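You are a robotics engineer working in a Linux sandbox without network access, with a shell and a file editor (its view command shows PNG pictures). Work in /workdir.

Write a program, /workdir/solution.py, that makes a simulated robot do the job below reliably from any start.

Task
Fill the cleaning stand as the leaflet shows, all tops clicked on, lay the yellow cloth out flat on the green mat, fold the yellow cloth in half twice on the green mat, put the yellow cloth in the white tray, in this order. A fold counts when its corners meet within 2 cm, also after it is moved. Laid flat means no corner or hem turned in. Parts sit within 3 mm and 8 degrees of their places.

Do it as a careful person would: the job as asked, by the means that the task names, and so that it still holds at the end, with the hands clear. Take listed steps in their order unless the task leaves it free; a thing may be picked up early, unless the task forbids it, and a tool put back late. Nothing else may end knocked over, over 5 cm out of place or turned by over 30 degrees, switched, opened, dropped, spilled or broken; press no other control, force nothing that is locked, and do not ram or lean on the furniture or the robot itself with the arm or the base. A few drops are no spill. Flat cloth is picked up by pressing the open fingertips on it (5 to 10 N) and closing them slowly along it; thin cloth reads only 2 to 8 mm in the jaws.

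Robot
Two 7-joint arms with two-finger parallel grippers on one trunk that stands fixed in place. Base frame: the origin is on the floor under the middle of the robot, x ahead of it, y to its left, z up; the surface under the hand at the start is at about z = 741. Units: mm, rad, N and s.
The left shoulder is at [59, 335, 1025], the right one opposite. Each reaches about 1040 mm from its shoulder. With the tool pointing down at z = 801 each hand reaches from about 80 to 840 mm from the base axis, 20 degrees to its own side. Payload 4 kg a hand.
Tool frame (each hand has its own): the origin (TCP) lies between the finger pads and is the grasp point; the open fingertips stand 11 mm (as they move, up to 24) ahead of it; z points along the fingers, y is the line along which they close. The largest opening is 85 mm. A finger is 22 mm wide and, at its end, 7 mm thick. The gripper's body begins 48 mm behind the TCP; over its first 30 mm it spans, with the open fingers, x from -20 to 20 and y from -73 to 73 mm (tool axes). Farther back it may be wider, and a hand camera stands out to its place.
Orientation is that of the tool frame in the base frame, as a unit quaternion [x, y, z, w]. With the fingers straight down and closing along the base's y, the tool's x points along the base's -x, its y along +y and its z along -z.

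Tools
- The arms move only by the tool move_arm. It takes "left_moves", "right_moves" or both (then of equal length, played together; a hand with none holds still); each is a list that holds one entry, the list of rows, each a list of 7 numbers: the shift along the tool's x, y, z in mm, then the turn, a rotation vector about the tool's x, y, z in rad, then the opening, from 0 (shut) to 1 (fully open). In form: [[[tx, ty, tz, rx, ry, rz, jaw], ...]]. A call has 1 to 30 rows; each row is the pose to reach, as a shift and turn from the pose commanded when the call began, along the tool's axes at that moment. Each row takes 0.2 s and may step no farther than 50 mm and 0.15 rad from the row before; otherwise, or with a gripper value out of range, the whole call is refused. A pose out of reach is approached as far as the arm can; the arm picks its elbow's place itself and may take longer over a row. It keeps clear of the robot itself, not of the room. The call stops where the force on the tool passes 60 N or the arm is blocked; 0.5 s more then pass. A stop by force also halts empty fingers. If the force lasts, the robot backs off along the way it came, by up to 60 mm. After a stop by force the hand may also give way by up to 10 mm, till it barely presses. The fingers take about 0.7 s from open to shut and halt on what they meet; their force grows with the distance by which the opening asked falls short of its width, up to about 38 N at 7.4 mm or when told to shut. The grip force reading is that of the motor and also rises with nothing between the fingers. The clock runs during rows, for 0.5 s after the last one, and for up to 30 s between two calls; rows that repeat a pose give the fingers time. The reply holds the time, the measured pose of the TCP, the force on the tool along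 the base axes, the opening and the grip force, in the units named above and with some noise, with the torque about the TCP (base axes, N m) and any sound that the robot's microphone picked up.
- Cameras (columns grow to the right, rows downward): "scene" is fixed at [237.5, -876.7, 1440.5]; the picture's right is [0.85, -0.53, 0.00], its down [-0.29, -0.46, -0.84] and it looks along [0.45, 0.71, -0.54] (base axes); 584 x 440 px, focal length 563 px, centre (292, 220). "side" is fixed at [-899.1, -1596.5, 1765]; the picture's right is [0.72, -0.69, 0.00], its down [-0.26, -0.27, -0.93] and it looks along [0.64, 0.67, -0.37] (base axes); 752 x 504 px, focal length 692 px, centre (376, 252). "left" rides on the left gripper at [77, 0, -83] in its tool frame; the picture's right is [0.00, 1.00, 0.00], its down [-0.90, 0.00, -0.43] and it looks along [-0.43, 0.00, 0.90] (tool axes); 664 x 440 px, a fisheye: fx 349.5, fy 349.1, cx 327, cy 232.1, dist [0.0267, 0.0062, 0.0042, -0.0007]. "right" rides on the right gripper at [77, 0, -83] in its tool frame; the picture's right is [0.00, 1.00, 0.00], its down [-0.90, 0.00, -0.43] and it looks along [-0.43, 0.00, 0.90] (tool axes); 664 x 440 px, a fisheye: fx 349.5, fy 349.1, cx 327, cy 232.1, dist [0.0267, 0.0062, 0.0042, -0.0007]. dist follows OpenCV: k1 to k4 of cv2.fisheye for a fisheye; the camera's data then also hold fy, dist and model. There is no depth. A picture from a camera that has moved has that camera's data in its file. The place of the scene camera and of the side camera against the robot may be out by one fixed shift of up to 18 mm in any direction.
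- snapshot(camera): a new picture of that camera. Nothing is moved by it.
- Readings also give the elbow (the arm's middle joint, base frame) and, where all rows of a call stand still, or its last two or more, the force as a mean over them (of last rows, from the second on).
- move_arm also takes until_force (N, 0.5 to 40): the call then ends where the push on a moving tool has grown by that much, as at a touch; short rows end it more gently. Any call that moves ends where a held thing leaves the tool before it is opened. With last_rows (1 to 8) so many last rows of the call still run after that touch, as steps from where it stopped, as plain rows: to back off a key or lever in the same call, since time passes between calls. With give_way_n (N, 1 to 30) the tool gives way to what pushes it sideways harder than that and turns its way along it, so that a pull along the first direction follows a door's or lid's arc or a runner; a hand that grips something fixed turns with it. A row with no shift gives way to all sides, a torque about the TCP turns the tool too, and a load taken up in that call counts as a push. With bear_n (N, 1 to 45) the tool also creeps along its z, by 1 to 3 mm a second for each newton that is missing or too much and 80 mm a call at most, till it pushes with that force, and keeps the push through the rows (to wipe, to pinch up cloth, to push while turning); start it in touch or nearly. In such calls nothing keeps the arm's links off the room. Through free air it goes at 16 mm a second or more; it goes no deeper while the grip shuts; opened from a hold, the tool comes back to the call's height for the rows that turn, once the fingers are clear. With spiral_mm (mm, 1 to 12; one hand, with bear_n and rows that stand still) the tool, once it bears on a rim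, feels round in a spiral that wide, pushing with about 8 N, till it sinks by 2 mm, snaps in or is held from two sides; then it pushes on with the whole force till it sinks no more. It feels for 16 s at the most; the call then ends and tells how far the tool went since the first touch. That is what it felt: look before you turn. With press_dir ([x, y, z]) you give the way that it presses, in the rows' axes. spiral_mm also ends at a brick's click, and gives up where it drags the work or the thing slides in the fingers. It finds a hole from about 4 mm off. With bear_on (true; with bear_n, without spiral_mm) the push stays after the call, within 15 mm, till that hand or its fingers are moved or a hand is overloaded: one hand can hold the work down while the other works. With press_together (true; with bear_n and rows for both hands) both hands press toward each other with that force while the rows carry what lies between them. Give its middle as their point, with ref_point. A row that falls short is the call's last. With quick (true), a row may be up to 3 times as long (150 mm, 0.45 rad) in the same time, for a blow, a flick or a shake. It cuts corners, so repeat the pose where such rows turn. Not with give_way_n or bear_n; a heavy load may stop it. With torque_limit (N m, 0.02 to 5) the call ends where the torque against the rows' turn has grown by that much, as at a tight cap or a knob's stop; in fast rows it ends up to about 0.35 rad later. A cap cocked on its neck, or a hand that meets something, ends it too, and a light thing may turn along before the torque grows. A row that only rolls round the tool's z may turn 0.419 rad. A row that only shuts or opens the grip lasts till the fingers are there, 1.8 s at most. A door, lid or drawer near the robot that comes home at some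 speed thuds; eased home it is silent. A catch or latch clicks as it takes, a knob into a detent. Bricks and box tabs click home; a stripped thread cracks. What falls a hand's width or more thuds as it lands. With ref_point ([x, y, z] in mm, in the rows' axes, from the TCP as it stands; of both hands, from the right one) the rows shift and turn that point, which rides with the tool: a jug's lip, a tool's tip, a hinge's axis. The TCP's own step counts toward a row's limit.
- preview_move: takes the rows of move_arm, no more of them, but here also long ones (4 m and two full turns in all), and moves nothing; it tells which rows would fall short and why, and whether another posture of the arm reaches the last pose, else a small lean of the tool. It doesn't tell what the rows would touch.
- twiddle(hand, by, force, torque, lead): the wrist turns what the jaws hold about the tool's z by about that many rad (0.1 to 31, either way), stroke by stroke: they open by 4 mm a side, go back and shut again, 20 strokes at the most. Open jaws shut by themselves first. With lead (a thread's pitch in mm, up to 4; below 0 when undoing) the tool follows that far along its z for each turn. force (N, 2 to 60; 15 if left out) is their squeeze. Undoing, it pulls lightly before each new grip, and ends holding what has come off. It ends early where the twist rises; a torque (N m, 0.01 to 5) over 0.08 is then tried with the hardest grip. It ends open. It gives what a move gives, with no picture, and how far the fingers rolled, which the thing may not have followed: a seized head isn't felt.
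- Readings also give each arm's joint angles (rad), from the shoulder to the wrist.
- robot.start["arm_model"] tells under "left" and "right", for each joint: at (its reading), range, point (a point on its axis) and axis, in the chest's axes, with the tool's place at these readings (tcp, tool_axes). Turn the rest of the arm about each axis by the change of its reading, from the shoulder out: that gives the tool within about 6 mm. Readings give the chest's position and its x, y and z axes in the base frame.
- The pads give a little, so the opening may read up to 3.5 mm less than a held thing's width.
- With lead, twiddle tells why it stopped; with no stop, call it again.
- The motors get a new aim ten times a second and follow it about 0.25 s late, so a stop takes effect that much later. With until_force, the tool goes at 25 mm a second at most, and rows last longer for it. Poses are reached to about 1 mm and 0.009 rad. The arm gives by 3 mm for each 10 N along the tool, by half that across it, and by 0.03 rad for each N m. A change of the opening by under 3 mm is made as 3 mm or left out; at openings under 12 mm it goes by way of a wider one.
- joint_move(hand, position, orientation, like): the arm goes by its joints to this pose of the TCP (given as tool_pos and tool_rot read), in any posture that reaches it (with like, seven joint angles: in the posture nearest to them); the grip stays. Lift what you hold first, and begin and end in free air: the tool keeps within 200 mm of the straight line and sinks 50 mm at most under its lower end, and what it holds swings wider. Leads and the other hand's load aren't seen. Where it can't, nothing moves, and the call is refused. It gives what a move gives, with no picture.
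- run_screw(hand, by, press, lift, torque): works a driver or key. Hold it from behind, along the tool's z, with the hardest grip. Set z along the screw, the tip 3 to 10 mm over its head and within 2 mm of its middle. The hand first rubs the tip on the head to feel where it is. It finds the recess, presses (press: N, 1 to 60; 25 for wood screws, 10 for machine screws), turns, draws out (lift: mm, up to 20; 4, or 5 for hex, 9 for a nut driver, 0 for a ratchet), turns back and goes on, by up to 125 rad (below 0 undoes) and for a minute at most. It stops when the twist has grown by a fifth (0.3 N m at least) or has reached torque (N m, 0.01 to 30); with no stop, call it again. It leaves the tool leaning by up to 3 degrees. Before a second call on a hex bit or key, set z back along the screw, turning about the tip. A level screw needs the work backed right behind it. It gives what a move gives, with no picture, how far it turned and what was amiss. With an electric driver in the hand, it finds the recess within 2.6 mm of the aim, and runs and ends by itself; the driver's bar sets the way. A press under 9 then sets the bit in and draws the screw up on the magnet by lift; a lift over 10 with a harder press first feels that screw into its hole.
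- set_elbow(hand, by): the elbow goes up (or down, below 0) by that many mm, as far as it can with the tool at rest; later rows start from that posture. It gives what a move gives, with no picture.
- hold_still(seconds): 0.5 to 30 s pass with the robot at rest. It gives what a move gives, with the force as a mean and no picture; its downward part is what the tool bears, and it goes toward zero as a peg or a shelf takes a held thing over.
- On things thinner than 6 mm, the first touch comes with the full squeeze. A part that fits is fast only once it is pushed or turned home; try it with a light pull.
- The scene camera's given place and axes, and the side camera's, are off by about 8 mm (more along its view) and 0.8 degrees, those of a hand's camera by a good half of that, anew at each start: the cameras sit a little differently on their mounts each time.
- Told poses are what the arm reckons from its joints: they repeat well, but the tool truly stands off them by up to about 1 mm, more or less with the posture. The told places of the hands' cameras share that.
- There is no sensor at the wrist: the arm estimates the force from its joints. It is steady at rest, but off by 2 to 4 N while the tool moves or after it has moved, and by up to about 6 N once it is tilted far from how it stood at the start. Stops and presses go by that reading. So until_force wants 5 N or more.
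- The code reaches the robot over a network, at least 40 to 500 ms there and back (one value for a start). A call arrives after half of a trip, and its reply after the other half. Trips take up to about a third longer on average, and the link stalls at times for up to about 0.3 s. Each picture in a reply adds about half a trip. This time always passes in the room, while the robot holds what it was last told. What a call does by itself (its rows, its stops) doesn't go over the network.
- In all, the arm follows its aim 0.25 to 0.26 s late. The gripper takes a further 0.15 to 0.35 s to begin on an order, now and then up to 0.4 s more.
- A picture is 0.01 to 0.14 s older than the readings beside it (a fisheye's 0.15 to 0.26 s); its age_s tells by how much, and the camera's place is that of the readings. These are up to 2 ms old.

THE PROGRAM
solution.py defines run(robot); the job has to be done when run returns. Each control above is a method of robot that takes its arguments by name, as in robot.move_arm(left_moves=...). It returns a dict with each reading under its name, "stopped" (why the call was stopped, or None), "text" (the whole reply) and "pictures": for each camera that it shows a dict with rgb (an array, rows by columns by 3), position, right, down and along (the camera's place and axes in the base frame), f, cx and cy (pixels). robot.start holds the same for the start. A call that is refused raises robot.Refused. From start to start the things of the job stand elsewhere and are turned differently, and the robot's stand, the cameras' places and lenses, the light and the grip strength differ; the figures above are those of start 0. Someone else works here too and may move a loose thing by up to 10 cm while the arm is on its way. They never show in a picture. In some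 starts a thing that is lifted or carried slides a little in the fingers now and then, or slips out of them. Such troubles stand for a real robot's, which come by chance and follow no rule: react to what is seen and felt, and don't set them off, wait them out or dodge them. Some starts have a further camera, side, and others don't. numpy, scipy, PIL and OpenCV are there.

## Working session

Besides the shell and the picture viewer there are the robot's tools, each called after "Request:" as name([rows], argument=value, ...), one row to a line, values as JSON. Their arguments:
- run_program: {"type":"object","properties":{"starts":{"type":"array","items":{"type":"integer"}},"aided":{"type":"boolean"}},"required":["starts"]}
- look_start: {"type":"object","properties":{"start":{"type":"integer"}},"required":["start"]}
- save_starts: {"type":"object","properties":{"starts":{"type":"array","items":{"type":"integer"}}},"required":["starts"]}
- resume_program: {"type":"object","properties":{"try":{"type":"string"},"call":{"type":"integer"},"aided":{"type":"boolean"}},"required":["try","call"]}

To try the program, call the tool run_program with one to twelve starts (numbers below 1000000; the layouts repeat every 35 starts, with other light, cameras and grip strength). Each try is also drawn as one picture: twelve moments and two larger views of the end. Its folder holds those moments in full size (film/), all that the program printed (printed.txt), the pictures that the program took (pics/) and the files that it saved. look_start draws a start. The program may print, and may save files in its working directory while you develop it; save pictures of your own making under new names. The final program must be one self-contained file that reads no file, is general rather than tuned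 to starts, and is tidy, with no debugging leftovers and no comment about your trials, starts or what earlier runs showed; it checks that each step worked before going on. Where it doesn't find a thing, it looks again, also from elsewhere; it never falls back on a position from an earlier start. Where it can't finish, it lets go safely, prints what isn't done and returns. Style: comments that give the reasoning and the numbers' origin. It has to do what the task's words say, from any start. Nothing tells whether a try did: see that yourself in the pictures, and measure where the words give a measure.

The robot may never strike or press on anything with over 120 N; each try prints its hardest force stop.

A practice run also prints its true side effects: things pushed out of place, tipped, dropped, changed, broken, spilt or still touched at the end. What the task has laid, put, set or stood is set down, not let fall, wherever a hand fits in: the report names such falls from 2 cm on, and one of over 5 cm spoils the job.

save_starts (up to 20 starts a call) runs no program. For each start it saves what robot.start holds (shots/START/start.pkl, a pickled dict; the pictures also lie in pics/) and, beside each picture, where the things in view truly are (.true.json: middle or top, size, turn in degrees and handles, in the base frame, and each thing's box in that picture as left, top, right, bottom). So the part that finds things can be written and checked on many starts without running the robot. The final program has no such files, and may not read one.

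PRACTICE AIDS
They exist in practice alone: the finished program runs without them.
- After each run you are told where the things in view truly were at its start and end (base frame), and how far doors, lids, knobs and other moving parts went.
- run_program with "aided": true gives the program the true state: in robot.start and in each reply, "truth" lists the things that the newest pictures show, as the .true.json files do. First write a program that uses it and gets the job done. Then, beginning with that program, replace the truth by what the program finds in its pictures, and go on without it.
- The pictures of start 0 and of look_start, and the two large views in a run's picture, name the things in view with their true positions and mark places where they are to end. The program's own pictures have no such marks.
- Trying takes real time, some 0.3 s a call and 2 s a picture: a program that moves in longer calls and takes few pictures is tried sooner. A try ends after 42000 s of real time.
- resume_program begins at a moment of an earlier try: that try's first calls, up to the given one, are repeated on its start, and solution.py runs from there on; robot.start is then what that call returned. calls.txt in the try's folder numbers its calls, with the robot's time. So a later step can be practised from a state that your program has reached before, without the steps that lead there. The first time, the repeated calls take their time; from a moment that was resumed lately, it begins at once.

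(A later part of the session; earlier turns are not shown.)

Request:
run_program(starts=[166,155,156,158,159,160,164,153,140,141,167,168], aided=true)

```text
start 166: the program ran to its end; ended at 1083 s after 502 calls; force stops 0; side effects: none; picture: runs/089_start166/film.png
truly, at the start (base frame, mm): screen spray bottle middle [505.0, 259.0, 789.0], turned 94.0 degrees; dust blower bulb middle [520.0, 334.0, 785.0], turned 147.0 degrees; glue remover bottle middle [628.0, 276.0, 779.0], turned -144.0 degrees; swab tube middle [507.0, 428.0, 782.0], turned -96.0 degrees; lens brush middle [654.0, 330.0, 779.0], turned -65.0 degrees; spray cap middle [620.0, 462.0, 758.0], turned 35.0 degrees; blower nozzle middle [632.0, 403.0, 753.0], turned -165.0 degrees; dropper cap middle [632.0, 201.0, 753.0], turned -151.0 degrees; swab cap middle [532.0, 198.0, 754.0], turned -86.0 degrees; yellow cloth middle [461.0, -351.0, 762.0], its own corners [[542.0, -326.0, 746.0], [521.0, -417.0, 746.0], [383.0, -384.0, 746.0], [391.0, -241.0, 746.0]], 32% lying open; green mat top [625.0, -33.0, 747.0], turned -96.0 degrees; tray top [813.0, -400.0, 749.0], turned -59.0 degrees; cleaning stand middle [728.0, 289.0, 760.0], turned -96.0 degrees
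truly, at the end (base frame, mm): screen spray bottle middle [735.0, 365.0, 797.0], turned 97.0 degrees; dust blower bulb middle [730.0, 312.0, 793.0], turned 146.0 degrees; glue remover bottle middle [726.0, 264.0, 787.0], turned -145.0 degrees; swab tube middle [723.0, 230.0, 790.0], turned -95.0 degrees; lens brush middle [719.0, 200.0, 787.0], turned -88.0 degrees; spray cap middle [735.0, 365.0, 832.0], turned 36.0 degrees; blower nozzle middle [730.0, 312.0, 848.0], turned -129.0 degrees; dropper cap middle [726.0, 264.0, 815.0], turned -104.0 degrees; swab cap middle [723.0, 230.0, 822.0], turned -84.0 degrees; yellow cloth middle [830.0, -399.0, 753.0], its own corners [[860.0, -303.0, 750.0], [844.0, -311.0, 758.0], [859.0, -303.0, 755.0], [854.0, -299.0, 755.0]], 26% lying open; green mat top [625.0, -33.0, 747.0], turned -96.0 degrees; tray top [813.0, -400.0, 749.0], turned -59.0 degrees; teal mailer left inner wall middle [500.0, -635.0, 746.0], turned to 0.0 degrees (shut 90.0, open 0.0); teal mailer left wall top middle [496.0, -672.0, 746.0], turned to 0.0 degrees (shut 90.0, open 0.0); teal mailer left front ear middle [393.0, -708.0, 746.0], turned to -0.0 degrees (shut 90.0, open 0.0); teal mailer left outer wall middle [493.0, -710.0, 746.0], turned to 0.0 degrees (shut 90.0, open 0.0)
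truly, parts that move: teal mailer left inner wall turns from 90 (shut) to 0 (open) degrees: 0 at the start, 0 to 0 on the way, 0 at the end; teal mailer left wall top turns from 90 (shut) to 0 (open) degrees: 0 at the start, 0 to 0 on the way, 0 at the end; teal mailer left front ear turns from 90 (shut) to 0 (open) degrees: -0 at the start, -0 to -0 on the way, -0 at the end; teal mailer left outer wall turns from 90 (shut) to 0 (open) degrees: 0 at the start, 0 to 0 on the way, 0 at the end; teal mailer left back ear turns from 90 (shut) to 0 (open) degrees: 0 at the start, 0 to 0 on the way, 0 at the end; teal mailer left lid wing turns from 90 (shut) to 0 (open) degrees: 0 at the start, 0 to 0 on the way, 0 at the end
real 1515 s; Done.

start 155: the program ran to its end; ended at 1206 s after 544 calls; force stops 0; side effects: none; picture: runs/089_start155/film.png
truly, at the start (base frame, mm): screen spray bottle middle [523.0, 427.0, 787.0], turned 167.0 degrees; dust blower bulb middle [557.0, 327.0, 784.0], turned -108.0 degrees; glue remover bottle middle [678.0, 445.0, 777.0], turned 159.0 degrees; swab tube middle [544.0, 237.0, 780.0], turned 142.0 degrees; lens brush middle [439.0, 274.0, 778.0], turned -115.0 degrees; spray cap middle [494.0, 200.0, 756.0], turned 122.0 degrees; blower nozzle middle [470.0, 352.0, 751.0], turned 177.0 degrees; dropper cap middle [458.0, 458.0, 752.0], turned -164.0 degrees; swab cap middle [383.0, 407.0, 752.0], turned -48.0 degrees; yellow cloth middle [460.0, -363.0, 761.0], its own corners [[546.0, -339.0, 744.0], [506.0, -418.0, 744.0], [392.0, -364.0, 744.0], [414.0, -238.0, 744.0]], 31% lying open; green mat top [590.0, -25.0, 745.0], turned -90.0 degrees; tray top [758.0, -361.0, 747.0], turned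 -84.0 degrees; cleaning stand middle [662.0, 304.0, 758.0], turned -90.0 degrees
truly, at the end (base frame, mm): screen spray bottle middle [662.0, 380.0, 795.0], turned 168.0 degrees; dust blower bulb middle [662.0, 326.0, 792.0], turned 75.0 degrees; glue remover bottle middle [662.0, 279.0, 785.0], turned 159.0 degrees; swab tube middle [662.0, 244.0, 788.0], turned 142.0 degrees; lens brush middle [661.0, 215.0, 786.0], turned -116.0 degrees; spray cap middle [662.0, 380.0, 830.0], turned 123.0 degrees; blower nozzle middle [663.0, 326.0, 845.0], turned -134.0 degrees; dropper cap middle [662.0, 279.0, 814.0], turned 75.0 degrees; swab cap middle [662.0, 244.0, 820.0], turned -46.0 degrees; yellow cloth middle [762.0, -359.0, 752.0], its own corners [[706.0, -284.0, 752.0], [707.0, -288.0, 758.0], [696.0, -281.0, 748.0], [697.0, -281.0, 751.0]], 26% lying open; green mat top [590.0, -25.0, 745.0], turned -90.0 degrees; tray top [758.0, -361.0, 747.0], turned -84.0 degrees; teal mailer left inner wall middle [522.0, -637.0, 745.0], turned to 0.0 degrees (shut 90.0, open 0.0); teal mailer left wall top middle [522.0, -674.0, 745.0], turned to 0.0 degrees (shut 90.0, open 0.0); teal mailer left front ear middle [422.0, -719.0, 745.0], turned to -0.0 degrees (shut 90.0, open 0.0); teal mailer left outer wall middle [521.0, -712.0, 745.0], turned to 0.0 degrees (shut 90.0, open 0.0)
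truly, parts that move: teal mailer left inner wall turns from 90 (shut) to 0 (open) degrees: 0 at the start, 0 to 0 on the way, 0 at the end; teal mailer left wall top turns from 90 (shut) to 0 (open) degrees: 0 at the start, 0 to 0 on the way, 0 at the end; teal mailer left front ear turns from 90 (shut) to 0 (open) degrees: -0 at the start, -0 to -0 on the way, -0 at the end; teal mailer left outer wall turns from 90 (shut) to 0 (open) degrees: 0 at the start, 0 to 0 on the way, 0 at the end; teal mailer left back ear turns from 90 (shut) to 0 (open) degrees: 0 at the start, 0 to 0 on the way, 0 at the end; teal mailer left lid wing turns from 90 (shut) to 0 (open) degrees: 0 at the start, 0 to 0 on the way, 0 at the end
real 1691 s; Done.

start 156: the program ran to its end; ended at 2085 s after 910 calls; force stops 0; side effects: none; picture: runs/089_start156/film.png
truly, at the start (base frame, mm): screen spray bottle middle [553.0, 445.0, 777.0], turned 29.0 degrees; dust blower bulb middle [448.0, 469.0, 774.0], turned 64.0 degrees; glue remover bottle middle [603.0, 408.0, 767.0], turned -96.0 degrees; swab tube middle [390.0, 225.0, 770.0], turned -92.0 degrees; lens brush middle [570.0, 310.0, 768.0], turned -112.0 degrees; spray cap middle [445.0, 276.0, 746.0], turned 32.0 degrees; blower nozzle middle [538.0, 260.0, 741.0], turned -20.0 degrees; dropper cap middle [742.0, 242.0, 742.0], turned -138.0 degrees; swab cap middle [403.0, 362.0, 742.0], turned 117.0 degrees; yellow cloth middle [429.0, -352.0, 752.0], its own corners [[512.0, -316.0, 734.0], [479.0, -395.0, 734.0], [354.0, -368.0, 734.0], [386.0, -252.0, 734.0]], 28% lying open; green mat top [584.0, -15.0, 735.0], turned -94.0 degrees; tray top [691.0, -402.0, 737.0], turned -85.0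 degrees; cleaning stand middle [675.0, 309.0, 748.0], turned -94.0 degrees; leaflet middle [937.0, 156.0, 866.0], turned -98.0 degrees
truly, at the end (base frame, mm): screen spray bottle middle [680.0, 384.0, 785.0], turned 31.0 degrees; dust blower bulb middle [676.0, 331.0, 782.0], turned 62.0 degrees; glue remover bottle middle [674.0, 284.0, 775.0], turned -121.0 degrees; swab tube middle [671.0, 249.0, 778.0], turned -93.0 degrees; lens brush middle [669.0, 219.0, 776.0], turned -112.0 degrees; spray cap middle [680.0, 384.0, 820.0], turned 34.0 degrees; blower nozzle middle [676.0, 331.0, 835.0], turned -163.0 degrees; dropper cap middle [674.0, 284.0, 804.0], turned 77.0 degrees; swab cap middle [671.0, 249.0, 810.0], turned 117.0 degrees; yellow cloth middle [695.0, -394.0, 742.0], its own corners [[627.0, -323.0, 742.0], [629.0, -328.0, 744.0], [624.0, -325.0, 738.0], [623.0, -323.0, 740.0]], 25% lying open; green mat top [584.0, -15.0, 735.0], turned -94.0 degrees; tray top [691.0, -402.0, 737.0], turned -85.0 degrees; teal mailer left inner wall middle [481.0, -622.0, 735.0], turned to 0.0 degrees (shut 90.0, open 0.0); teal mailer left wall top middle [479.0, -659.0, 735.0], turned to 0.0 degrees (shut 90.0, open 0.0); teal mailer left front ear middle [376.0, -698.0, 735.0], turned to -0.0 degrees (shut 90.0, open 0.0); teal mailer left outer wall middle [476.0, -697.0, 735.0], turned to 0.0 degrees (shut 90.0, open 0.0)
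truly, parts that move: teal mailer left inner wall turns from 90 (shut) to 0 (open) degrees: 0 at the start, 0 to 0 on the way, 0 at the end; teal mailer left wall top turns from 90 (shut) to 0 (open) degrees: 0 at the start, 0 to 0 on the way, 0 at the end; teal mailer left front ear turns from 90 (shut) to 0 (open) degrees: -0 at the start, -0 to -0 on the way, -0 at the end; teal mailer left outer wall turns from 90 (shut) to 0 (open) degrees: 0 at the start, 0 to 0 on the way, 0 at the end; teal mailer left back ear turns from 90 (shut) to 0 (open) degrees: 0 at the start, 0 to 0 on the way, 0 at the end; teal mailer left lid wing turns from 90 (shut) to 0 (open) degrees: 0 at the start, 0 to 0 on the way, 0 at the end
real 4435 s; Done.

start 158: the program ran to its end; ended at 1208 s after 555 calls; force stops 0; side effects: none; picture: runs/089_start158/film.png
truly, at the start (base frame, mm): screen spray bottle middle [554.0, 491.0, 781.0], turned 7.0 degrees; dust blower bulb middle [519.0, 273.0, 777.0], turned 8.0 degrees; glue remover bottle middle [449.0, 331.0, 771.0], turned -83.0 degrees; swab tube middle [442.0, 259.0, 774.0], turned 60.0 degrees; lens brush middle [402.0, 248.0, 771.0], turned -54.0 degrees; spray cap middle [436.0, 486.0, 750.0], turned -53.0 degrees; blower nozzle middle [360.0, 275.0, 745.0], turned -101.0 degrees; dropper cap middle [477.0, 396.0, 745.0], turned -107.0 degrees; swab cap middle [530.0, 220.0, 746.0], turned -65.0 degrees; yellow cloth middle [496.0, -381.0, 753.0], its own corners [[576.0, -338.0, 737.0], [554.0, -423.0, 737.0], [423.0, -419.0, 737.0], [396.0, -291.0, 737.0]], 33% lying open; green mat top [588.0, 10.0, 739.0], turned -86.0 degrees; tray top [898.0, -285.0, 741.0], turned -69.0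 degrees; cleaning stand middle [635.0, 344.0, 752.0], turned -86.0 degrees; leaflet middle [930.0, 224.0, 869.0], turned -85.0 degrees
truly, at the end (base frame, mm): screen spray bottle middle [629.0, 421.0, 789.0], turned 8.0 degrees; dust blower bulb middle [632.0, 367.0, 785.0], turned 31.0 degrees; glue remover bottle middle [637.0, 319.0, 779.0], turned -83.0 degrees; swab tube middle [638.0, 285.0, 782.0], turned 102.0 degrees; lens brush middle [640.0, 255.0, 779.0], turned -54.0 degrees; spray cap middle [629.0, 421.0, 824.0], turned -53.0 degrees; blower nozzle middle [632.0, 367.0, 839.0], turned 62.0 degrees; dropper cap middle [637.0, 319.0, 807.0], turned -101.0 degrees; swab cap middle [638.0, 285.0, 814.0], turned -70.0 degrees; yellow cloth middle [892.0, -276.0, 745.0], its own corners [[807.0, -228.0, 741.0], [807.0, -234.0, 749.0], [804.0, -230.0, 745.0], [805.0, -225.0, 743.0]], 26% lying open; green mat top [588.0, 10.0, 739.0], turned -86.0 degrees; tray top [898.0, -285.0, 741.0], turned -69.0 degrees; teal mailer left inner wall middle [566.0, -604.0, 738.0], turned to 0.0 degrees (shut 90.0, open 0.0); teal mailer left front ear middle [472.0, -694.0, 738.0], turned to -0.0 degrees (shut 90.0, open 0.0); teal mailer left wall top middle [568.0, -642.0, 738.0], turned to 0.0 degrees (shut 90.0, open 0.0); teal mailer left outer wall middle [571.0, -679.0, 738.0], turned to 0.0 degrees (shut 90.0, open 0.0)
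truly, parts that move: teal mailer left inner wall turns from 90 (shut) to 0 (open) degrees: 0 at the start, 0 to 0 on the way, 0 at the end; teal mailer left front ear turns from 90 (shut) to 0 (open) degrees: -0 at the start, -0 to -0 on the way, -0 at the end; teal mailer left wall top turns from 90 (shut) to 0 (open) degrees: 0 at the start, 0 to 0 on the way, 0 at the end; teal mailer left outer wall turns from 90 (shut) to 0 (open) degrees: 0 at the start, 0 to 0 on the way, 0 at the end; teal mailer left back ear turns from 90 (shut) to 0 (open) degrees: 0 at the start, 0 to 0 on the way, 0 at the end; teal mailer left lid wing turns from 90 (shut) to 0 (open) degrees: 0 at the start, 0 to 0 on the way, 0 at the end
real 1916 s; Done.

start 159: the program ran to its end; ended at 1160 s after 585 calls; force stops 0; side effects: none; picture: runs/089_start159/film.png
truly, at the start (base frame, mm): screen spray bottle middle [534.0, 415.0, 779.0], turned -32.0 degrees; dust blower bulb middle [532.0, 343.0, 775.0], turned -67.0 degrees; glue remover bottle middle [477.0, 477.0, 769.0], turned 1.0 degrees; swab tube middle [465.0, 337.0, 772.0], turned 81.0 degrees; lens brush middle [485.0, 215.0, 769.0], turned -93.0 degrees; spray cap middle [614.0, 258.0, 748.0], turned -59.0 degrees; blower nozzle middle [602.0, 450.0, 743.0], turned 36.0 degrees; dropper cap middle [711.0, 79.0, 745.0], turned 73.0 degrees; swab cap middle [427.0, 232.0, 744.0], turned -10.0 degrees; yellow cloth middle [509.0, -369.0, 753.0], its own corners [[585.0, -381.0, 735.0], [532.0, -438.0, 737.0], [439.0, -348.0, 735.0], [544.0, -270.0, 736.0]], 23% lying open; green mat top [602.0, -22.0, 737.0], turned -95.0 degrees; tray top [827.0, -375.0, 739.0], turned -62.0 degrees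; cleaning stand middle [700.0, 301.0, 750.0], turned -95.0 degrees
truly, at the end (base frame, mm): screen spray bottle middle [707.0, 377.0, 787.0], turned -33.0 degrees; dust blower bulb middle [702.0, 324.0, 783.0], turned -48.0 degrees; glue remover bottle middle [698.0, 277.0, 777.0], turned 1.0 degrees; swab tube middle [696.0, 241.0, 780.0], turned 79.0 degrees; lens brush middle [692.0, 212.0, 777.0], turned -94.0 degrees; spray cap middle [707.0, 377.0, 822.0], turned -96.0 degrees; blower nozzle middle [702.0, 324.0, 837.0], turned -131.0 degrees; dropper cap middle [698.0, 277.0, 805.0], turned 48.0 degrees; swab cap middle [696.0, 241.0, 812.0], turned -11.0 degrees; yellow cloth middle [509.0, -369.0, 753.0], its own corners [[585.0, -381.0, 735.0], [532.0, -438.0, 737.0], [439.0, -348.0, 735.0], [544.0, -270.0, 736.0]], 23% lying open; green mat top [602.0, -22.0, 737.0], turned -95.0 degrees; tray top [827.0, -375.0, 739.0], turned -62.0 degrees; teal mailer left inner wall middle [486.0, -626.0, 736.0], turned to 0.0 degrees (shut 90.0, open 0.0); teal mailer left wall top middle [483.0, -663.0, 736.0], turned to 0.0 degrees (shut 90.0, open 0.0); teal mailer left front ear middle [380.0, -700.0, 736.0], turned to -0.0 degrees (shut 90.0, open 0.0); teal mailer left outer wall middle [480.0, -701.0, 736.0], turned to 0.0 degrees (shut 90.0, open 0.0)
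truly, parts that move: teal mailer left inner wall turns from 90 (shut) to 0 (open) degrees: 0 at the start, 0 to 0 on the way, 0 at the end; teal mailer left wall top turns from 90 (shut) to 0 (open) degrees: 0 at the start, 0 to 0 on the way, 0 at the end; teal mailer left front ear turns from 90 (shut) to 0 (open) degrees: -0 at the start, -0 to -0 on the way, -0 at the end; teal mailer left outer wall turns from 90 (shut) to 0 (open) degrees: 0 at the start, 0 to 0 on the way, 0 at the end; teal mailer left back ear turns from 90 (shut) to 0 (open) degrees: 0 at the start, 0 to 0 on the way, 0 at the end
real 1039 s; Not done: spread, fold and put away the yellow cloth. Reason: the white tray is not in view.

start 160: the program ran to its end; ended at 1193 s after 562 calls; force stops 0; side effects: none; picture: runs/089_start160/film.png
truly, at the start (base frame, mm): screen spray bottle middle [500.0, 509.0, 788.0], turned -129.0 degrees; dust blower bulb middle [534.0, 426.0, 784.0], turned -67.0 degrees; glue remover bottle middle [507.0, 265.0, 778.0], turned 81.0 degrees; swab tube middle [651.0, 338.0, 781.0], turned 142.0 degrees; lens brush middle [465.0, 306.0, 778.0], turned -90.0 degrees; spray cap middle [469.0, 364.0, 757.0], turned -177.0 degrees; blower nozzle middle [567.0, 351.0, 752.0], turned -96.0 degrees; dropper cap middle [568.0, 291.0, 752.0], turned -157.0 degrees; swab cap middle [620.0, 265.0, 753.0], turned -45.0 degrees; yellow cloth middle [497.0, -358.0, 761.0], its own corners [[570.0, -305.0, 745.0], [576.0, -395.0, 746.0], [434.0, -411.0, 745.0], [391.0, -269.0, 745.0]], 33% lying open; green mat top [620.0, 23.0, 746.0], turned -97.0 degrees; tray top [820.0, -329.0, 748.0], turned -90.0 degrees; cleaning stand middle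 [728.0, 343.0, 759.0], turned -97.0 degrees
truly, at the end (base frame, mm): screen spray bottle middle [738.0, 419.0, 796.0], turned -129.0 degrees; dust blower bulb middle [731.0, 365.0, 792.0], turned -63.0 degrees; glue remover bottle middle [726.0, 318.0, 786.0], turned 80.0 degrees; swab tube middle [721.0, 284.0, 789.0], turned 142.0 degrees; lens brush middle [717.0, 254.0, 786.0], turned -90.0 degrees; spray cap middle [738.0, 419.0, 831.0], turned -175.0 degrees; blower nozzle middle [731.0, 365.0, 846.0], turned -118.0 degrees; dropper cap middle [726.0, 318.0, 814.0], turned -4.0 degrees; swab cap middle [721.0, 284.0, 821.0], turned -46.0 degrees; yellow cloth middle [815.0, -324.0, 751.0], its own corners [[736.0, -260.0, 751.0], [746.0, -256.0, 756.0], [752.0, -259.0, 756.0], [732.0, -261.0, 749.0]], 27% lying open; green mat top [620.0, 23.0, 746.0], turned -97.0 degrees; tray top [820.0, -329.0, 748.0], turned -90.0 degrees; teal mailer left inner wall middle [486.0, -577.0, 745.0], turned to 0.0 degrees (shut 90.0, open 0.0); teal mailer left wall top middle [482.0, -614.0, 745.0], turned to 0.0 degrees (shut 90.0, open 0.0); teal mailer left front ear middle [377.0, -648.0, 745.0], turned to -0.0 degrees (shut 90.0, open 0.0); teal mailer left outer wall middle [477.0, -652.0, 745.0], turned to 0.0 degrees (shut 90.0, open 0.0)
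truly, parts that move: teal mailer left inner wall turns from 90 (shut) to 0 (open) degrees: 0 at the start, 0 to 0 on the way, 0 at the end; teal mailer left wall top turns from 90 (shut) to 0 (open) degrees: 0 at the start, 0 to 0 on the way, 0 at the end; teal mailer left front ear turns from 90 (shut) to 0 (open) degrees: -0 at the start, -0 to -0 on the way, -0 at the end; teal mailer left outer wall turns from 90 (shut) to 0 (open) degrees: 0 at the start, 0 to 0 on the way, 0 at the end; teal mailer left back ear turns from 90 (shut) to 0 (open) degrees: 0 at the start, 0 to 0 on the way, 0 at the end; teal mailer left lid wing turns from 90 (shut) to 0 (open) degrees: 0 at the start, 0 to 0 on the way, 0 at the end
real 1694 s; Done.

start 164: the program ran to its end; ended at 1116 s after 531 calls; force stops 0; side effects: none; picture: runs/089_start164/film.png
truly, at the start (base frame, mm): screen spray bottle middle [530.0, 151.0, 779.0], turned 128.0 degrees; dust blower bulb middle [614.0, 171.0, 776.0], turned 180.0 degrees; glue remover bottle middle [645.0, 286.0, 769.0], turned 166.0 degrees; swab tube middle [469.0, 323.0, 772.0], turned -176.0 degrees; lens brush middle [596.0, 236.0, 770.0], turned -65.0 degrees; spray cap middle [543.0, 293.0, 748.0], turned 157.0 degrees; blower nozzle middle [574.0, 374.0, 743.0], turned -50.0 degrees; dropper cap middle [492.0, 240.0, 744.0], turned -107.0 degrees; swab cap middle [494.0, 368.0, 744.0], turned 27.0 degrees; yellow cloth middle [502.0, -446.0, 752.0], its own corners [[588.0, -443.0, 736.0], [538.0, -512.0, 736.0], [429.0, -439.0, 736.0], [463.0, -324.0, 736.0]], 30% lying open; green mat top [624.0, -89.0, 737.0], turned -94.0 degrees; tray top [759.0, -468.0, 739.0], turned -88.0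 degrees; white tray middle [759.0, -468.0, 748.0], turned -88.0 degrees
truly, at the end (base frame, mm): screen spray bottle middle [723.0, 312.0, 787.0], turned 123.0 degrees; dust blower bulb middle [719.0, 259.0, 784.0], turned -173.0 degrees; glue remover bottle middle [717.0, 210.0, 777.0], turned 109.0 degrees; swab tube middle [713.0, 177.0, 780.0], turned -176.0 degrees; lens brush middle [710.0, 147.0, 778.0], turned -64.0 degrees; spray cap middle [723.0, 312.0, 822.0], turned 158.0 degrees; blower nozzle middle [719.0, 259.0, 837.0], turned 64.0 degrees; dropper cap middle [717.0, 210.0, 806.0], turned -109.0 degrees; swab cap middle [713.0, 177.0, 812.0], turned 26.0 degrees; yellow cloth middle [757.0, -461.0, 744.0], its own corners [[683.0, -396.0, 740.0], [683.0, -402.0, 746.0], [680.0, -398.0, 744.0], [682.0, -394.0, 742.0]], 25% lying open; green mat top [624.0, -89.0, 737.0], turned -94.0 degrees; tray top [759.0, -468.0, 739.0], turned -88.0 degrees; teal mailer left inner wall middle [515.0, -694.0, 737.0], turned to 0.0 degrees (shut 90.0, open 0.0); teal mailer left wall top middle [513.0, -731.0, 737.0], turned to 0.0 degrees (shut 90.0, open 0.0); teal mailer left front ear middle [410.0, -770.0, 737.0], turned to -0.0 degrees (shut 90.0, open 0.0); teal mailer left outer wall middle [510.0, -769.0, 737.0], turned to 0.0 degrees (shut 90.0, open 0.0)
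truly, parts that move: teal mailer left inner wall turns from 90 (shut) to 0 (open) degrees: 0 at the start, 0 to 0 on the way, 0 at the end; teal mailer left wall top turns from 90 (shut) to 0 (open) degrees: 0 at the start, 0 to 0 on the way, 0 at the end; teal mailer left front ear turns from 90 (shut) to 0 (open) degrees: -0 at the start, -0 to -0 on the way, -0 at the end; teal mailer left outer wall turns from 90 (shut) to 0 (open) degrees: 0 at the start, 0 to 0 on the way, 0 at the end; teal mailer left back ear turns from 90 (shut) to 0 (open) degrees: 0 at the start, 0 to 0 on the way, 0 at the end; teal mailer left lid wing turns from 90 (shut) to 0 (open) degrees: 0 at the start, 0 to 0 on the way, 0 at the end
real 1553 s; Done.

start 153: the program ran to its end; ended at 2608 s after 1139 calls; force stops 0; side effects: none; picture: runs/089_start153/film.png
truly, at the start (base frame, mm): screen spray bottle middle [474.0, 407.0, 779.0], turned 150.0 degrees; dust blower bulb middle [590.0, 211.0, 776.0], turned 110.0 degrees; glue remover bottle middle [396.0, 182.0, 769.0], turned 99.0 degrees; swab tube middle [601.0, 341.0, 772.0], turned 43.0 degrees; lens brush middle [487.0, 179.0, 770.0], turned -73.0 degrees; spray cap middle [550.0, 368.0, 748.0], turned -66.0 degrees; blower nozzle middle [580.0, 292.0, 743.0], turned 172.0 degrees; dropper cap middle [478.0, 355.0, 744.0], turned 90.0 degrees; swab cap middle [526.0, 249.0, 744.0], turned -167.0 degrees; yellow cloth middle [480.0, -476.0, 754.0], its own corners [[549.0, -405.0, 740.0], [542.0, -496.0, 736.0], [417.0, -535.0, 736.0], [434.0, -398.0, 742.0]], 26% lying open; green mat top [608.0, -64.0, 737.0], turned -93.0 degrees; tray top [855.0, -383.0, 739.0], turned -59.0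 degrees; cleaning stand middle [692.0, 262.0, 750.0], turned -93.0 degrees
truly, at the end (base frame, mm): screen spray bottle middle [695.0, 337.0, 787.0], turned 149.0 degrees; dust blower bulb middle [692.0, 284.0, 784.0], turned 107.0 degrees; glue remover bottle middle [691.0, 237.0, 777.0], turned 99.0 degrees; swab tube middle [689.0, 202.0, 780.0], turned 39.0 degrees; lens brush middle [687.0, 172.0, 778.0], turned -73.0 degrees; spray cap middle [695.0, 337.0, 822.0], turned -68.0 degrees; blower nozzle middle [693.0, 284.0, 837.0], turned -136.0 degrees; dropper cap middle [691.0, 237.0, 806.0], turned 70.0 degrees; swab cap middle [689.0, 202.0, 812.0], turned -168.0 degrees; yellow cloth middle [850.0, -374.0, 745.0], its own corners [[760.0, -332.0, 744.0], [759.0, -335.0, 741.0], [760.0, -329.0, 740.0], [765.0, -340.0, 746.0]], 25% lying open; green mat top [608.0, -64.0, 737.0], turned -93.0 degrees; tray top [855.0, -383.0, 739.0], turned -59.0 degrees; teal mailer left inner wall middle [517.0, -673.0, 737.0], turned to 0.0 degrees (shut 90.0, open 0.0); teal mailer left wall top middle [515.0, -710.0, 737.0], turned to 0.0 degrees (shut 90.0, open 0.0); teal mailer left front ear middle [413.0, -751.0, 737.0], turned to -0.0 degrees (shut 90.0, open 0.0); teal mailer left outer wall middle [513.0, -748.0, 737.0], turned to 0.0 degrees (shut 90.0, open 0.0)
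truly, parts that move: teal mailer left inner wall turns from 90 (shut) to 0 (open) degrees: 0 at the start, 0 to 0 on the way, 0 at the end; teal mailer left wall top turns from 90 (shut) to 0 (open) degrees: 0 at the start, 0 to 0 on the way, 0 at the end; teal mailer left front ear turns from 90 (shut) to 0 (open) degrees: -0 at the start, -0 to -0 on the way, -0 at the end; teal mailer left outer wall turns from 90 (shut) to 0 (open) degrees: 0 at the start, 0 to 0 on the way, 0 at the end; teal mailer left back ear turns from 90 (shut) to 0 (open) degrees: 0 at the start, 0 to 0 on the way, 0 at the end; teal mailer left lid wing turns from 90 (shut) to 0 (open) degrees: 0 at the start, 0 to 0 on the way, 0 at the end
real 5685 s; Done.

start 140: the program ran to its end; ended at 1300 s after 616 calls; force stops 0; side effects: none; picture: runs/089_start140/film.png
truly, at the start (base frame, mm): screen spray bottle middle [447.0, 433.0, 791.0], turned -11.0 degrees; dust blower bulb middle [584.0, 410.0, 787.0], turned -148.0 degrees; glue remover bottle middle [454.0, 357.0, 781.0], turned -65.0 degrees; swab tube middle [455.0, 510.0, 784.0], turned -33.0 degrees; lens brush middle [438.0, 301.0, 781.0], turned -79.0 degrees; spray cap middle [518.0, 258.0, 760.0], turned 13.0 degrees; blower nozzle middle [590.0, 303.0, 755.0], turned -52.0 degrees; dropper cap middle [519.0, 337.0, 755.0], turned -89.0 degrees; swab cap middle [444.0, 253.0, 756.0], turned 75.0 degrees; yellow cloth middle [495.0, -374.0, 765.0], its own corners [[580.0, -338.0, 748.0], [553.0, -418.0, 748.0], [424.0, -395.0, 748.0], [416.0, -271.0, 748.0]], 29% lying open; green mat top [586.0, 11.0, 749.0], turned -93.0 degrees; tray top [771.0, -354.0, 751.0], turned -55.0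 degrees; cleaning stand middle [675.0, 336.0, 762.0], turned -93.0 degrees; white tray middle [771.0, -354.0, 759.0], turned -55.0 degrees
truly, at the end (base frame, mm): screen spray bottle middle [680.0, 412.0, 799.0], turned -11.0 degrees; dust blower bulb middle [676.0, 358.0, 795.0], turned -149.0 degrees; glue remover bottle middle [673.0, 311.0, 789.0], turned -67.0 degrees; swab tube middle [671.0, 276.0, 792.0], turned -36.0 degrees; lens brush middle [669.0, 246.0, 789.0], turned -79.0 degrees; spray cap middle [680.0, 412.0, 834.0], turned 12.0 degrees; blower nozzle middle [676.0, 358.0, 849.0], turned -128.0 degrees; dropper cap middle [673.0, 311.0, 817.0], turned -76.0 degrees; swab cap middle [671.0, 276.0, 824.0], turned 73.0 degrees; yellow cloth middle [776.0, -354.0, 755.0], its own corners [[788.0, -260.0, 752.0], [782.0, -255.0, 757.0], [785.0, -255.0, 756.0], [790.0, -256.0, 753.0]], 26% lying open; green mat top [586.0, 11.0, 749.0], turned -93.0 degrees; tray top [771.0, -354.0, 751.0], turned -55.0 degrees; teal mailer left inner wall middle [487.0, -596.0, 748.0], turned to 0.0 degrees (shut 90.0, open 0.0); teal mailer left wall top middle [485.0, -634.0, 748.0], turned to 0.0 degrees (shut 90.0, open 0.0); teal mailer left front ear middle [382.0, -674.0, 748.0], turned to -0.0 degrees (shut 90.0, open 0.0); teal mailer left outer wall middle [482.0, -671.0, 748.0], turned to 0.0 degrees (shut 90.0, open 0.0)
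truly, parts that move: teal mailer left inner wall turns from 90 (shut) to 0 (open) degrees: 0 at the start, 0 to 0 on the way, 0 at the end; teal mailer left wall top turns from 90 (shut) to 0 (open) degrees: 0 at the start, 0 to 0 on the way, 0 at the end; teal mailer left front ear turns from 90 (shut) to 0 (open) degrees: -0 at the start, -0 to -0 on the way, -0 at the end; teal mailer left outer wall turns from 90 (shut) to 0 (open) degrees: 0 at the start, 0 to 0 on the way, 0 at the end; teal mailer left back ear turns from 90 (shut) to 0 (open) degrees: 0 at the start, 0 to 0 on the way, 0 at the end; teal mailer left lid wing turns from 90 (shut) to 0 (open) degrees: 0 at the start, 0 to 0 on the way, 0 at the end
real 1998 s; Done.

start 141: the program ran to its end; ended at 1227 s after 560 calls; force stops 0; side effects: none; picture: runs/089_start141/film.png
truly, at the start (base frame, mm): screen spray bottle middle [509.0, 422.0, 793.0], turned -73.0 degrees; dust blower bulb middle [516.0, 265.0, 790.0], turned -130.0 degrees; glue remover bottle middle [427.0, 496.0, 783.0], turned 167.0 degrees; swab tube middle [544.0, 377.0, 786.0], turned -44.0 degrees; lens brush middle [588.0, 294.0, 784.0], turned -103.0 degrees; spray cap middle [601.0, 369.0, 762.0], turned -54.0 degrees; blower nozzle middle [567.0, 494.0, 757.0], turned -120.0 degrees; dropper cap middle [430.0, 265.0, 758.0], turned -1.0 degrees; swab cap middle [408.0, 319.0, 758.0], turned 169.0 degrees; yellow cloth middle [592.0, -299.0, 767.0], its own corners [[651.0, -238.0, 760.0], [662.0, -316.0, 751.0], [543.0, -359.0, 750.0], [497.0, -226.0, 750.0]], 28% lying open; green mat top [636.0, 48.0, 751.0], turned -83.0 degrees; tray top [946.0, -234.0, 753.0], turned -58.0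 degrees; cleaning stand middle [668.0, 384.0, 764.0], turned -83.0 degrees
truly, at the end (base frame, mm): screen spray bottle middle [659.0, 459.0, 801.0], turned -72.0 degrees; dust blower bulb middle [665.0, 407.0, 798.0], turned -140.0 degrees; glue remover bottle middle [670.0, 358.0, 791.0], turned 167.0 degrees; swab tube middle [675.0, 325.0, 794.0], turned -44.0 degrees; lens brush middle [677.0, 295.0, 792.0], turned -103.0 degrees; spray cap middle [659.0, 459.0, 836.0], turned -133.0 degrees; blower nozzle middle [665.0, 407.0, 851.0], turned -106.0 degrees; dropper cap middle [670.0, 358.0, 820.0], turned 112.0 degrees; swab cap middle [675.0, 325.0, 826.0], turned 170.0 degrees; yellow cloth middle [935.0, -233.0, 757.0], its own corners [[840.0, -199.0, 755.0], [844.0, -197.0, 757.0], [848.0, -196.0, 759.0], [838.0, -204.0, 754.0]], 27% lying open; green mat top [636.0, 48.0, 751.0], turned -83.0 degrees; tray top [946.0, -234.0, 753.0], turned -58.0 degrees; teal mailer left front ear middle [554.0, -661.0, 751.0], turned to -0.0 degrees (shut 90.0, open 0.0); teal mailer left inner wall middle [644.0, -567.0, 751.0], turned to 0.0 degrees (shut 90.0, open 0.0); teal mailer left wall top middle [648.0, -604.0, 751.0], turned to 0.0 degrees (shut 90.0, open 0.0); teal mailer left outer wall middle [652.0, -642.0, 751.0], turned to 0.0 degrees (shut 90.0, open 0.0)
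truly, parts that move: teal mailer left front ear turns from 90 (shut) to 0 (open) degrees: -0 at the start, -0 to -0 on the way, -0 at the end; teal mailer left inner wall turns from 90 (shut) to 0 (open) degrees: 0 at the start, 0 to 0 on the way, 0 at the end; teal mailer left wall top turns from 90 (shut) to 0 (open) degrees: 0 at the start, 0 to 0 on the way, 0 at the end; teal mailer left outer wall turns from 90 (shut) to 0 (open) degrees: 0 at the start, 0 to 0 on the way, 0 at the end; teal mailer left back ear turns from 90 (shut) to 0 (open) degrees: 0 at the start, 0 to 0 on the way, 0 at the end; teal mailer left lid wing turns from 90 (shut) to 0 (open) degrees: 0 at the start, 0 to 0 on the way, 0 at the end
real 1790 s; Done.

start 167: the program ran to its end; ended at 1222 s after 569 calls; force stops 0; side effects: none; picture: runs/089_start167/film.png
truly, at the start (base frame, mm): screen spray bottle middle [495.0, 559.0, 787.0], turned 120.0 degrees; dust blower bulb middle [564.0, 328.0, 784.0], turned 90.0 degrees; glue remover bottle middle [409.0, 331.0, 777.0], turned 53.0 degrees; swab tube middle [380.0, 467.0, 780.0], turned 6.0 degrees; lens brush middle [531.0, 393.0, 778.0], turned -90.0 degrees; spray cap middle [476.0, 360.0, 756.0], turned 107.0 degrees; blower nozzle middle [480.0, 417.0, 751.0], turned 91.0 degrees; dropper cap middle [430.0, 468.0, 752.0], turned 18.0 degrees; swab cap middle [501.0, 300.0, 752.0], turned 144.0 degrees; yellow cloth middle [487.0, -282.0, 761.0], its own corners [[568.0, -258.0, 744.0], [536.0, -338.0, 745.0], [395.0, -299.0, 744.0], [438.0, -194.0, 744.0]], 26% lying open; green mat top [593.0, 48.0, 745.0], turned -89.0 degrees; tray top [722.0, -315.0, 747.0], turned -101.0 degrees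; white tray middle [722.0, -315.0, 756.0], turned -101.0 degrees; cleaning stand middle [660.0, 378.0, 758.0], turned -89.0 degrees
truly, at the end (base frame, mm): screen spray bottle middle [659.0, 454.0, 795.0], turned 119.0 degrees; dust blower bulb middle [659.0, 401.0, 792.0], turned 86.0 degrees; glue remover bottle middle [660.0, 353.0, 785.0], turned 52.0 degrees; swab tube middle [660.0, 318.0, 788.0], turned 5.0 degrees; lens brush middle [660.0, 288.0, 786.0], turned -90.0 degrees; spray cap middle [659.0, 454.0, 830.0], turned 106.0 degrees; dropper cap middle [660.0, 353.0, 814.0], turned 84.0 degrees; swab cap middle [660.0, 318.0, 820.0], turned 143.0 degrees; yellow cloth middle [721.0, -307.0, 752.0], its own corners [[664.0, -229.0, 748.0], [665.0, -229.0, 754.0], [664.0, -225.0, 753.0], [664.0, -226.0, 749.0]], 25% lying open; green mat top [593.0, 48.0, 745.0], turned -89.0 degrees; tray top [722.0, -315.0, 747.0], turned -101.0 degrees; teal mailer left inner wall middle [534.0, -565.0, 745.0], turned to 0.0 degrees (shut 90.0, open 0.0); teal mailer left front ear middle [435.0, -649.0, 745.0], turned to -0.0 degrees (shut 90.0, open 0.0); teal mailer left wall top middle [535.0, -602.0, 745.0], turned to 0.0 degrees (shut 90.0, open 0.0); teal mailer left outer wall middle [535.0, -640.0, 745.0], turned to 0.0 degrees (shut 90.0, open 0.0); teal mailer left back ear middle [635.0, -647.0, 745.0], turned to 0.0 degrees (shut 90.0, open 0.0)
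truly, parts that move: teal mailer left inner wall turns from 90 (shut) to 0 (open) degrees: 0 at the start, 0 to 0 on the way, 0 at the end; teal mailer left front ear turns from 90 (shut) to 0 (open) degrees: -0 at the start, -0 to -0 on the way, -0 at the end; teal mailer left wall top turns from 90 (shut) to 0 (open) degrees: 0 at the start, 0 to 0 on the way, 0 at the end; teal mailer left outer wall turns from 90 (shut) to 0 (open) degrees: 0 at the start, 0 to 0 on the way, 0 at the end; teal mailer left back ear turns from 90 (shut) to 0 (open) degrees: 0 at the start, 0 to 0 on the way, 0 at the end; teal mailer left lid wing turns from 90 (shut) to 0 (open) degrees: 0 at the start, 0 to 0 on the way, 0 at the end
real 1981 s; Done.

start 168: the program ran to its end; ended at 1836 s after 738 calls; force stops 0; side effects: none; picture: runs/089_start168/film.png
truly, at the start (base frame, mm): screen spray bottle middle [507.0, 320.0, 785.0], turned -172.0 degrees; dust blower bulb middle [643.0, 497.0, 780.0], turned 62.0 degrees; glue remover bottle middle [489.0, 378.0, 774.0], turned 20.0 degrees; swab tube middle [513.0, 591.0, 777.0], turned 7.0 degrees; lens brush middle [533.0, 376.0, 774.0], turned -110.0 degrees; spray cap middle [555.0, 422.0, 753.0], turned 27.0 degrees; blower nozzle middle [600.0, 420.0, 748.0], turned -99.0 degrees; dropper cap middle [430.0, 408.0, 748.0], turned -12.0 degrees; swab cap middle [620.0, 331.0, 749.0], turned -19.0 degrees; yellow cloth middle [556.0, -256.0, 757.0], its own corners [[627.0, -203.0, 741.0], [643.0, -284.0, 741.0], [490.0, -321.0, 741.0], [459.0, -178.0, 741.0]], 32% lying open; green mat top [636.0, 101.0, 742.0], turned -92.0 degrees; tray top [833.0, -263.0, 744.0], turned -75.0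 degrees; white tray middle [833.0, -263.0, 752.0], turned -75.0 degrees; cleaning stand middle [718.0, 428.0, 755.0], turned -92.0 degrees
truly, at the end (base frame, mm): screen spray bottle middle [722.0, 505.0, 792.0], turned 176.0 degrees; dust blower bulb middle [719.0, 452.0, 788.0], turned 83.0 degrees; glue remover bottle middle [718.0, 404.0, 782.0], turned -40.0 degrees; swab tube middle [717.0, 369.0, 785.0], turned 8.0 degrees; lens brush middle [714.0, 339.0, 782.0], turned -109.0 degrees; blower nozzle middle [719.0, 452.0, 842.0], turned -108.0 degrees; dropper cap middle [718.0, 404.0, 810.0], turned -104.0 degrees; swab cap middle [717.0, 369.0, 817.0], turned -19.0 degrees; yellow cloth middle [826.0, -262.0, 749.0], its own corners [[744.0, -212.0, 745.0], [749.0, -206.0, 751.0], [744.0, -204.0, 747.0], [744.0, -209.0, 746.0]], 25% lying open; green mat top [636.0, 101.0, 742.0], turned -92.0 degrees; tray top [833.0, -263.0, 744.0], turned -75.0 degrees; teal mailer left front ear middle [446.0, -587.0, 741.0], turned to -0.0 degrees (shut 90.0, open 0.0); teal mailer left inner wall middle [549.0, -508.0, 741.0], turned to 0.0 degrees (shut 90.0, open 0.0); teal mailer left wall top middle [548.0, -545.0, 741.0], turned to 0.0 degrees (shut 90.0, open 0.0); teal mailer left outer wall middle [546.0, -583.0, 741.0], turned to 0.0 degrees (shut 90.0, open 0.0); teal mailer front wall middle [440.0, -722.0, 741.0], turned to 0.0 degrees (shut 90.0, open 0.0)
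truly, parts that move: teal mailer left front ear turns from 90 (shut) to 0 (open) degrees: -0 at the start, -0 to -0 on the way, -0 at the end; teal mailer left inner wall turns from 90 (shut) to 0 (open) degrees: 0 at the start, 0 to 0 on the way, 0 at the end; teal mailer left wall top turns from 90 (shut) to 0 (open) degrees: 0 at the start, 0 to 0 on the way, 0 at the end; teal mailer left outer wall turns from 90 (shut) to 0 (open) degrees: 0 at the start, 0 to 0 on the way, 0 at the end; teal mailer left back ear turns from 90 (shut) to 0 (open) degrees: 0 at the start, 0 to 0 on the way, 0 at the end; teal mailer left lid wing turns from 90 (shut) to 0 (open) degrees: 0 at the start, 0 to 0 on the way, 0 at the end; teal mailer front wall turns from 90 (shut) to 0 (open) degrees: 0 at the start, 0 to 0 on the way, 0 at the end
real 3308 s; Done.
```

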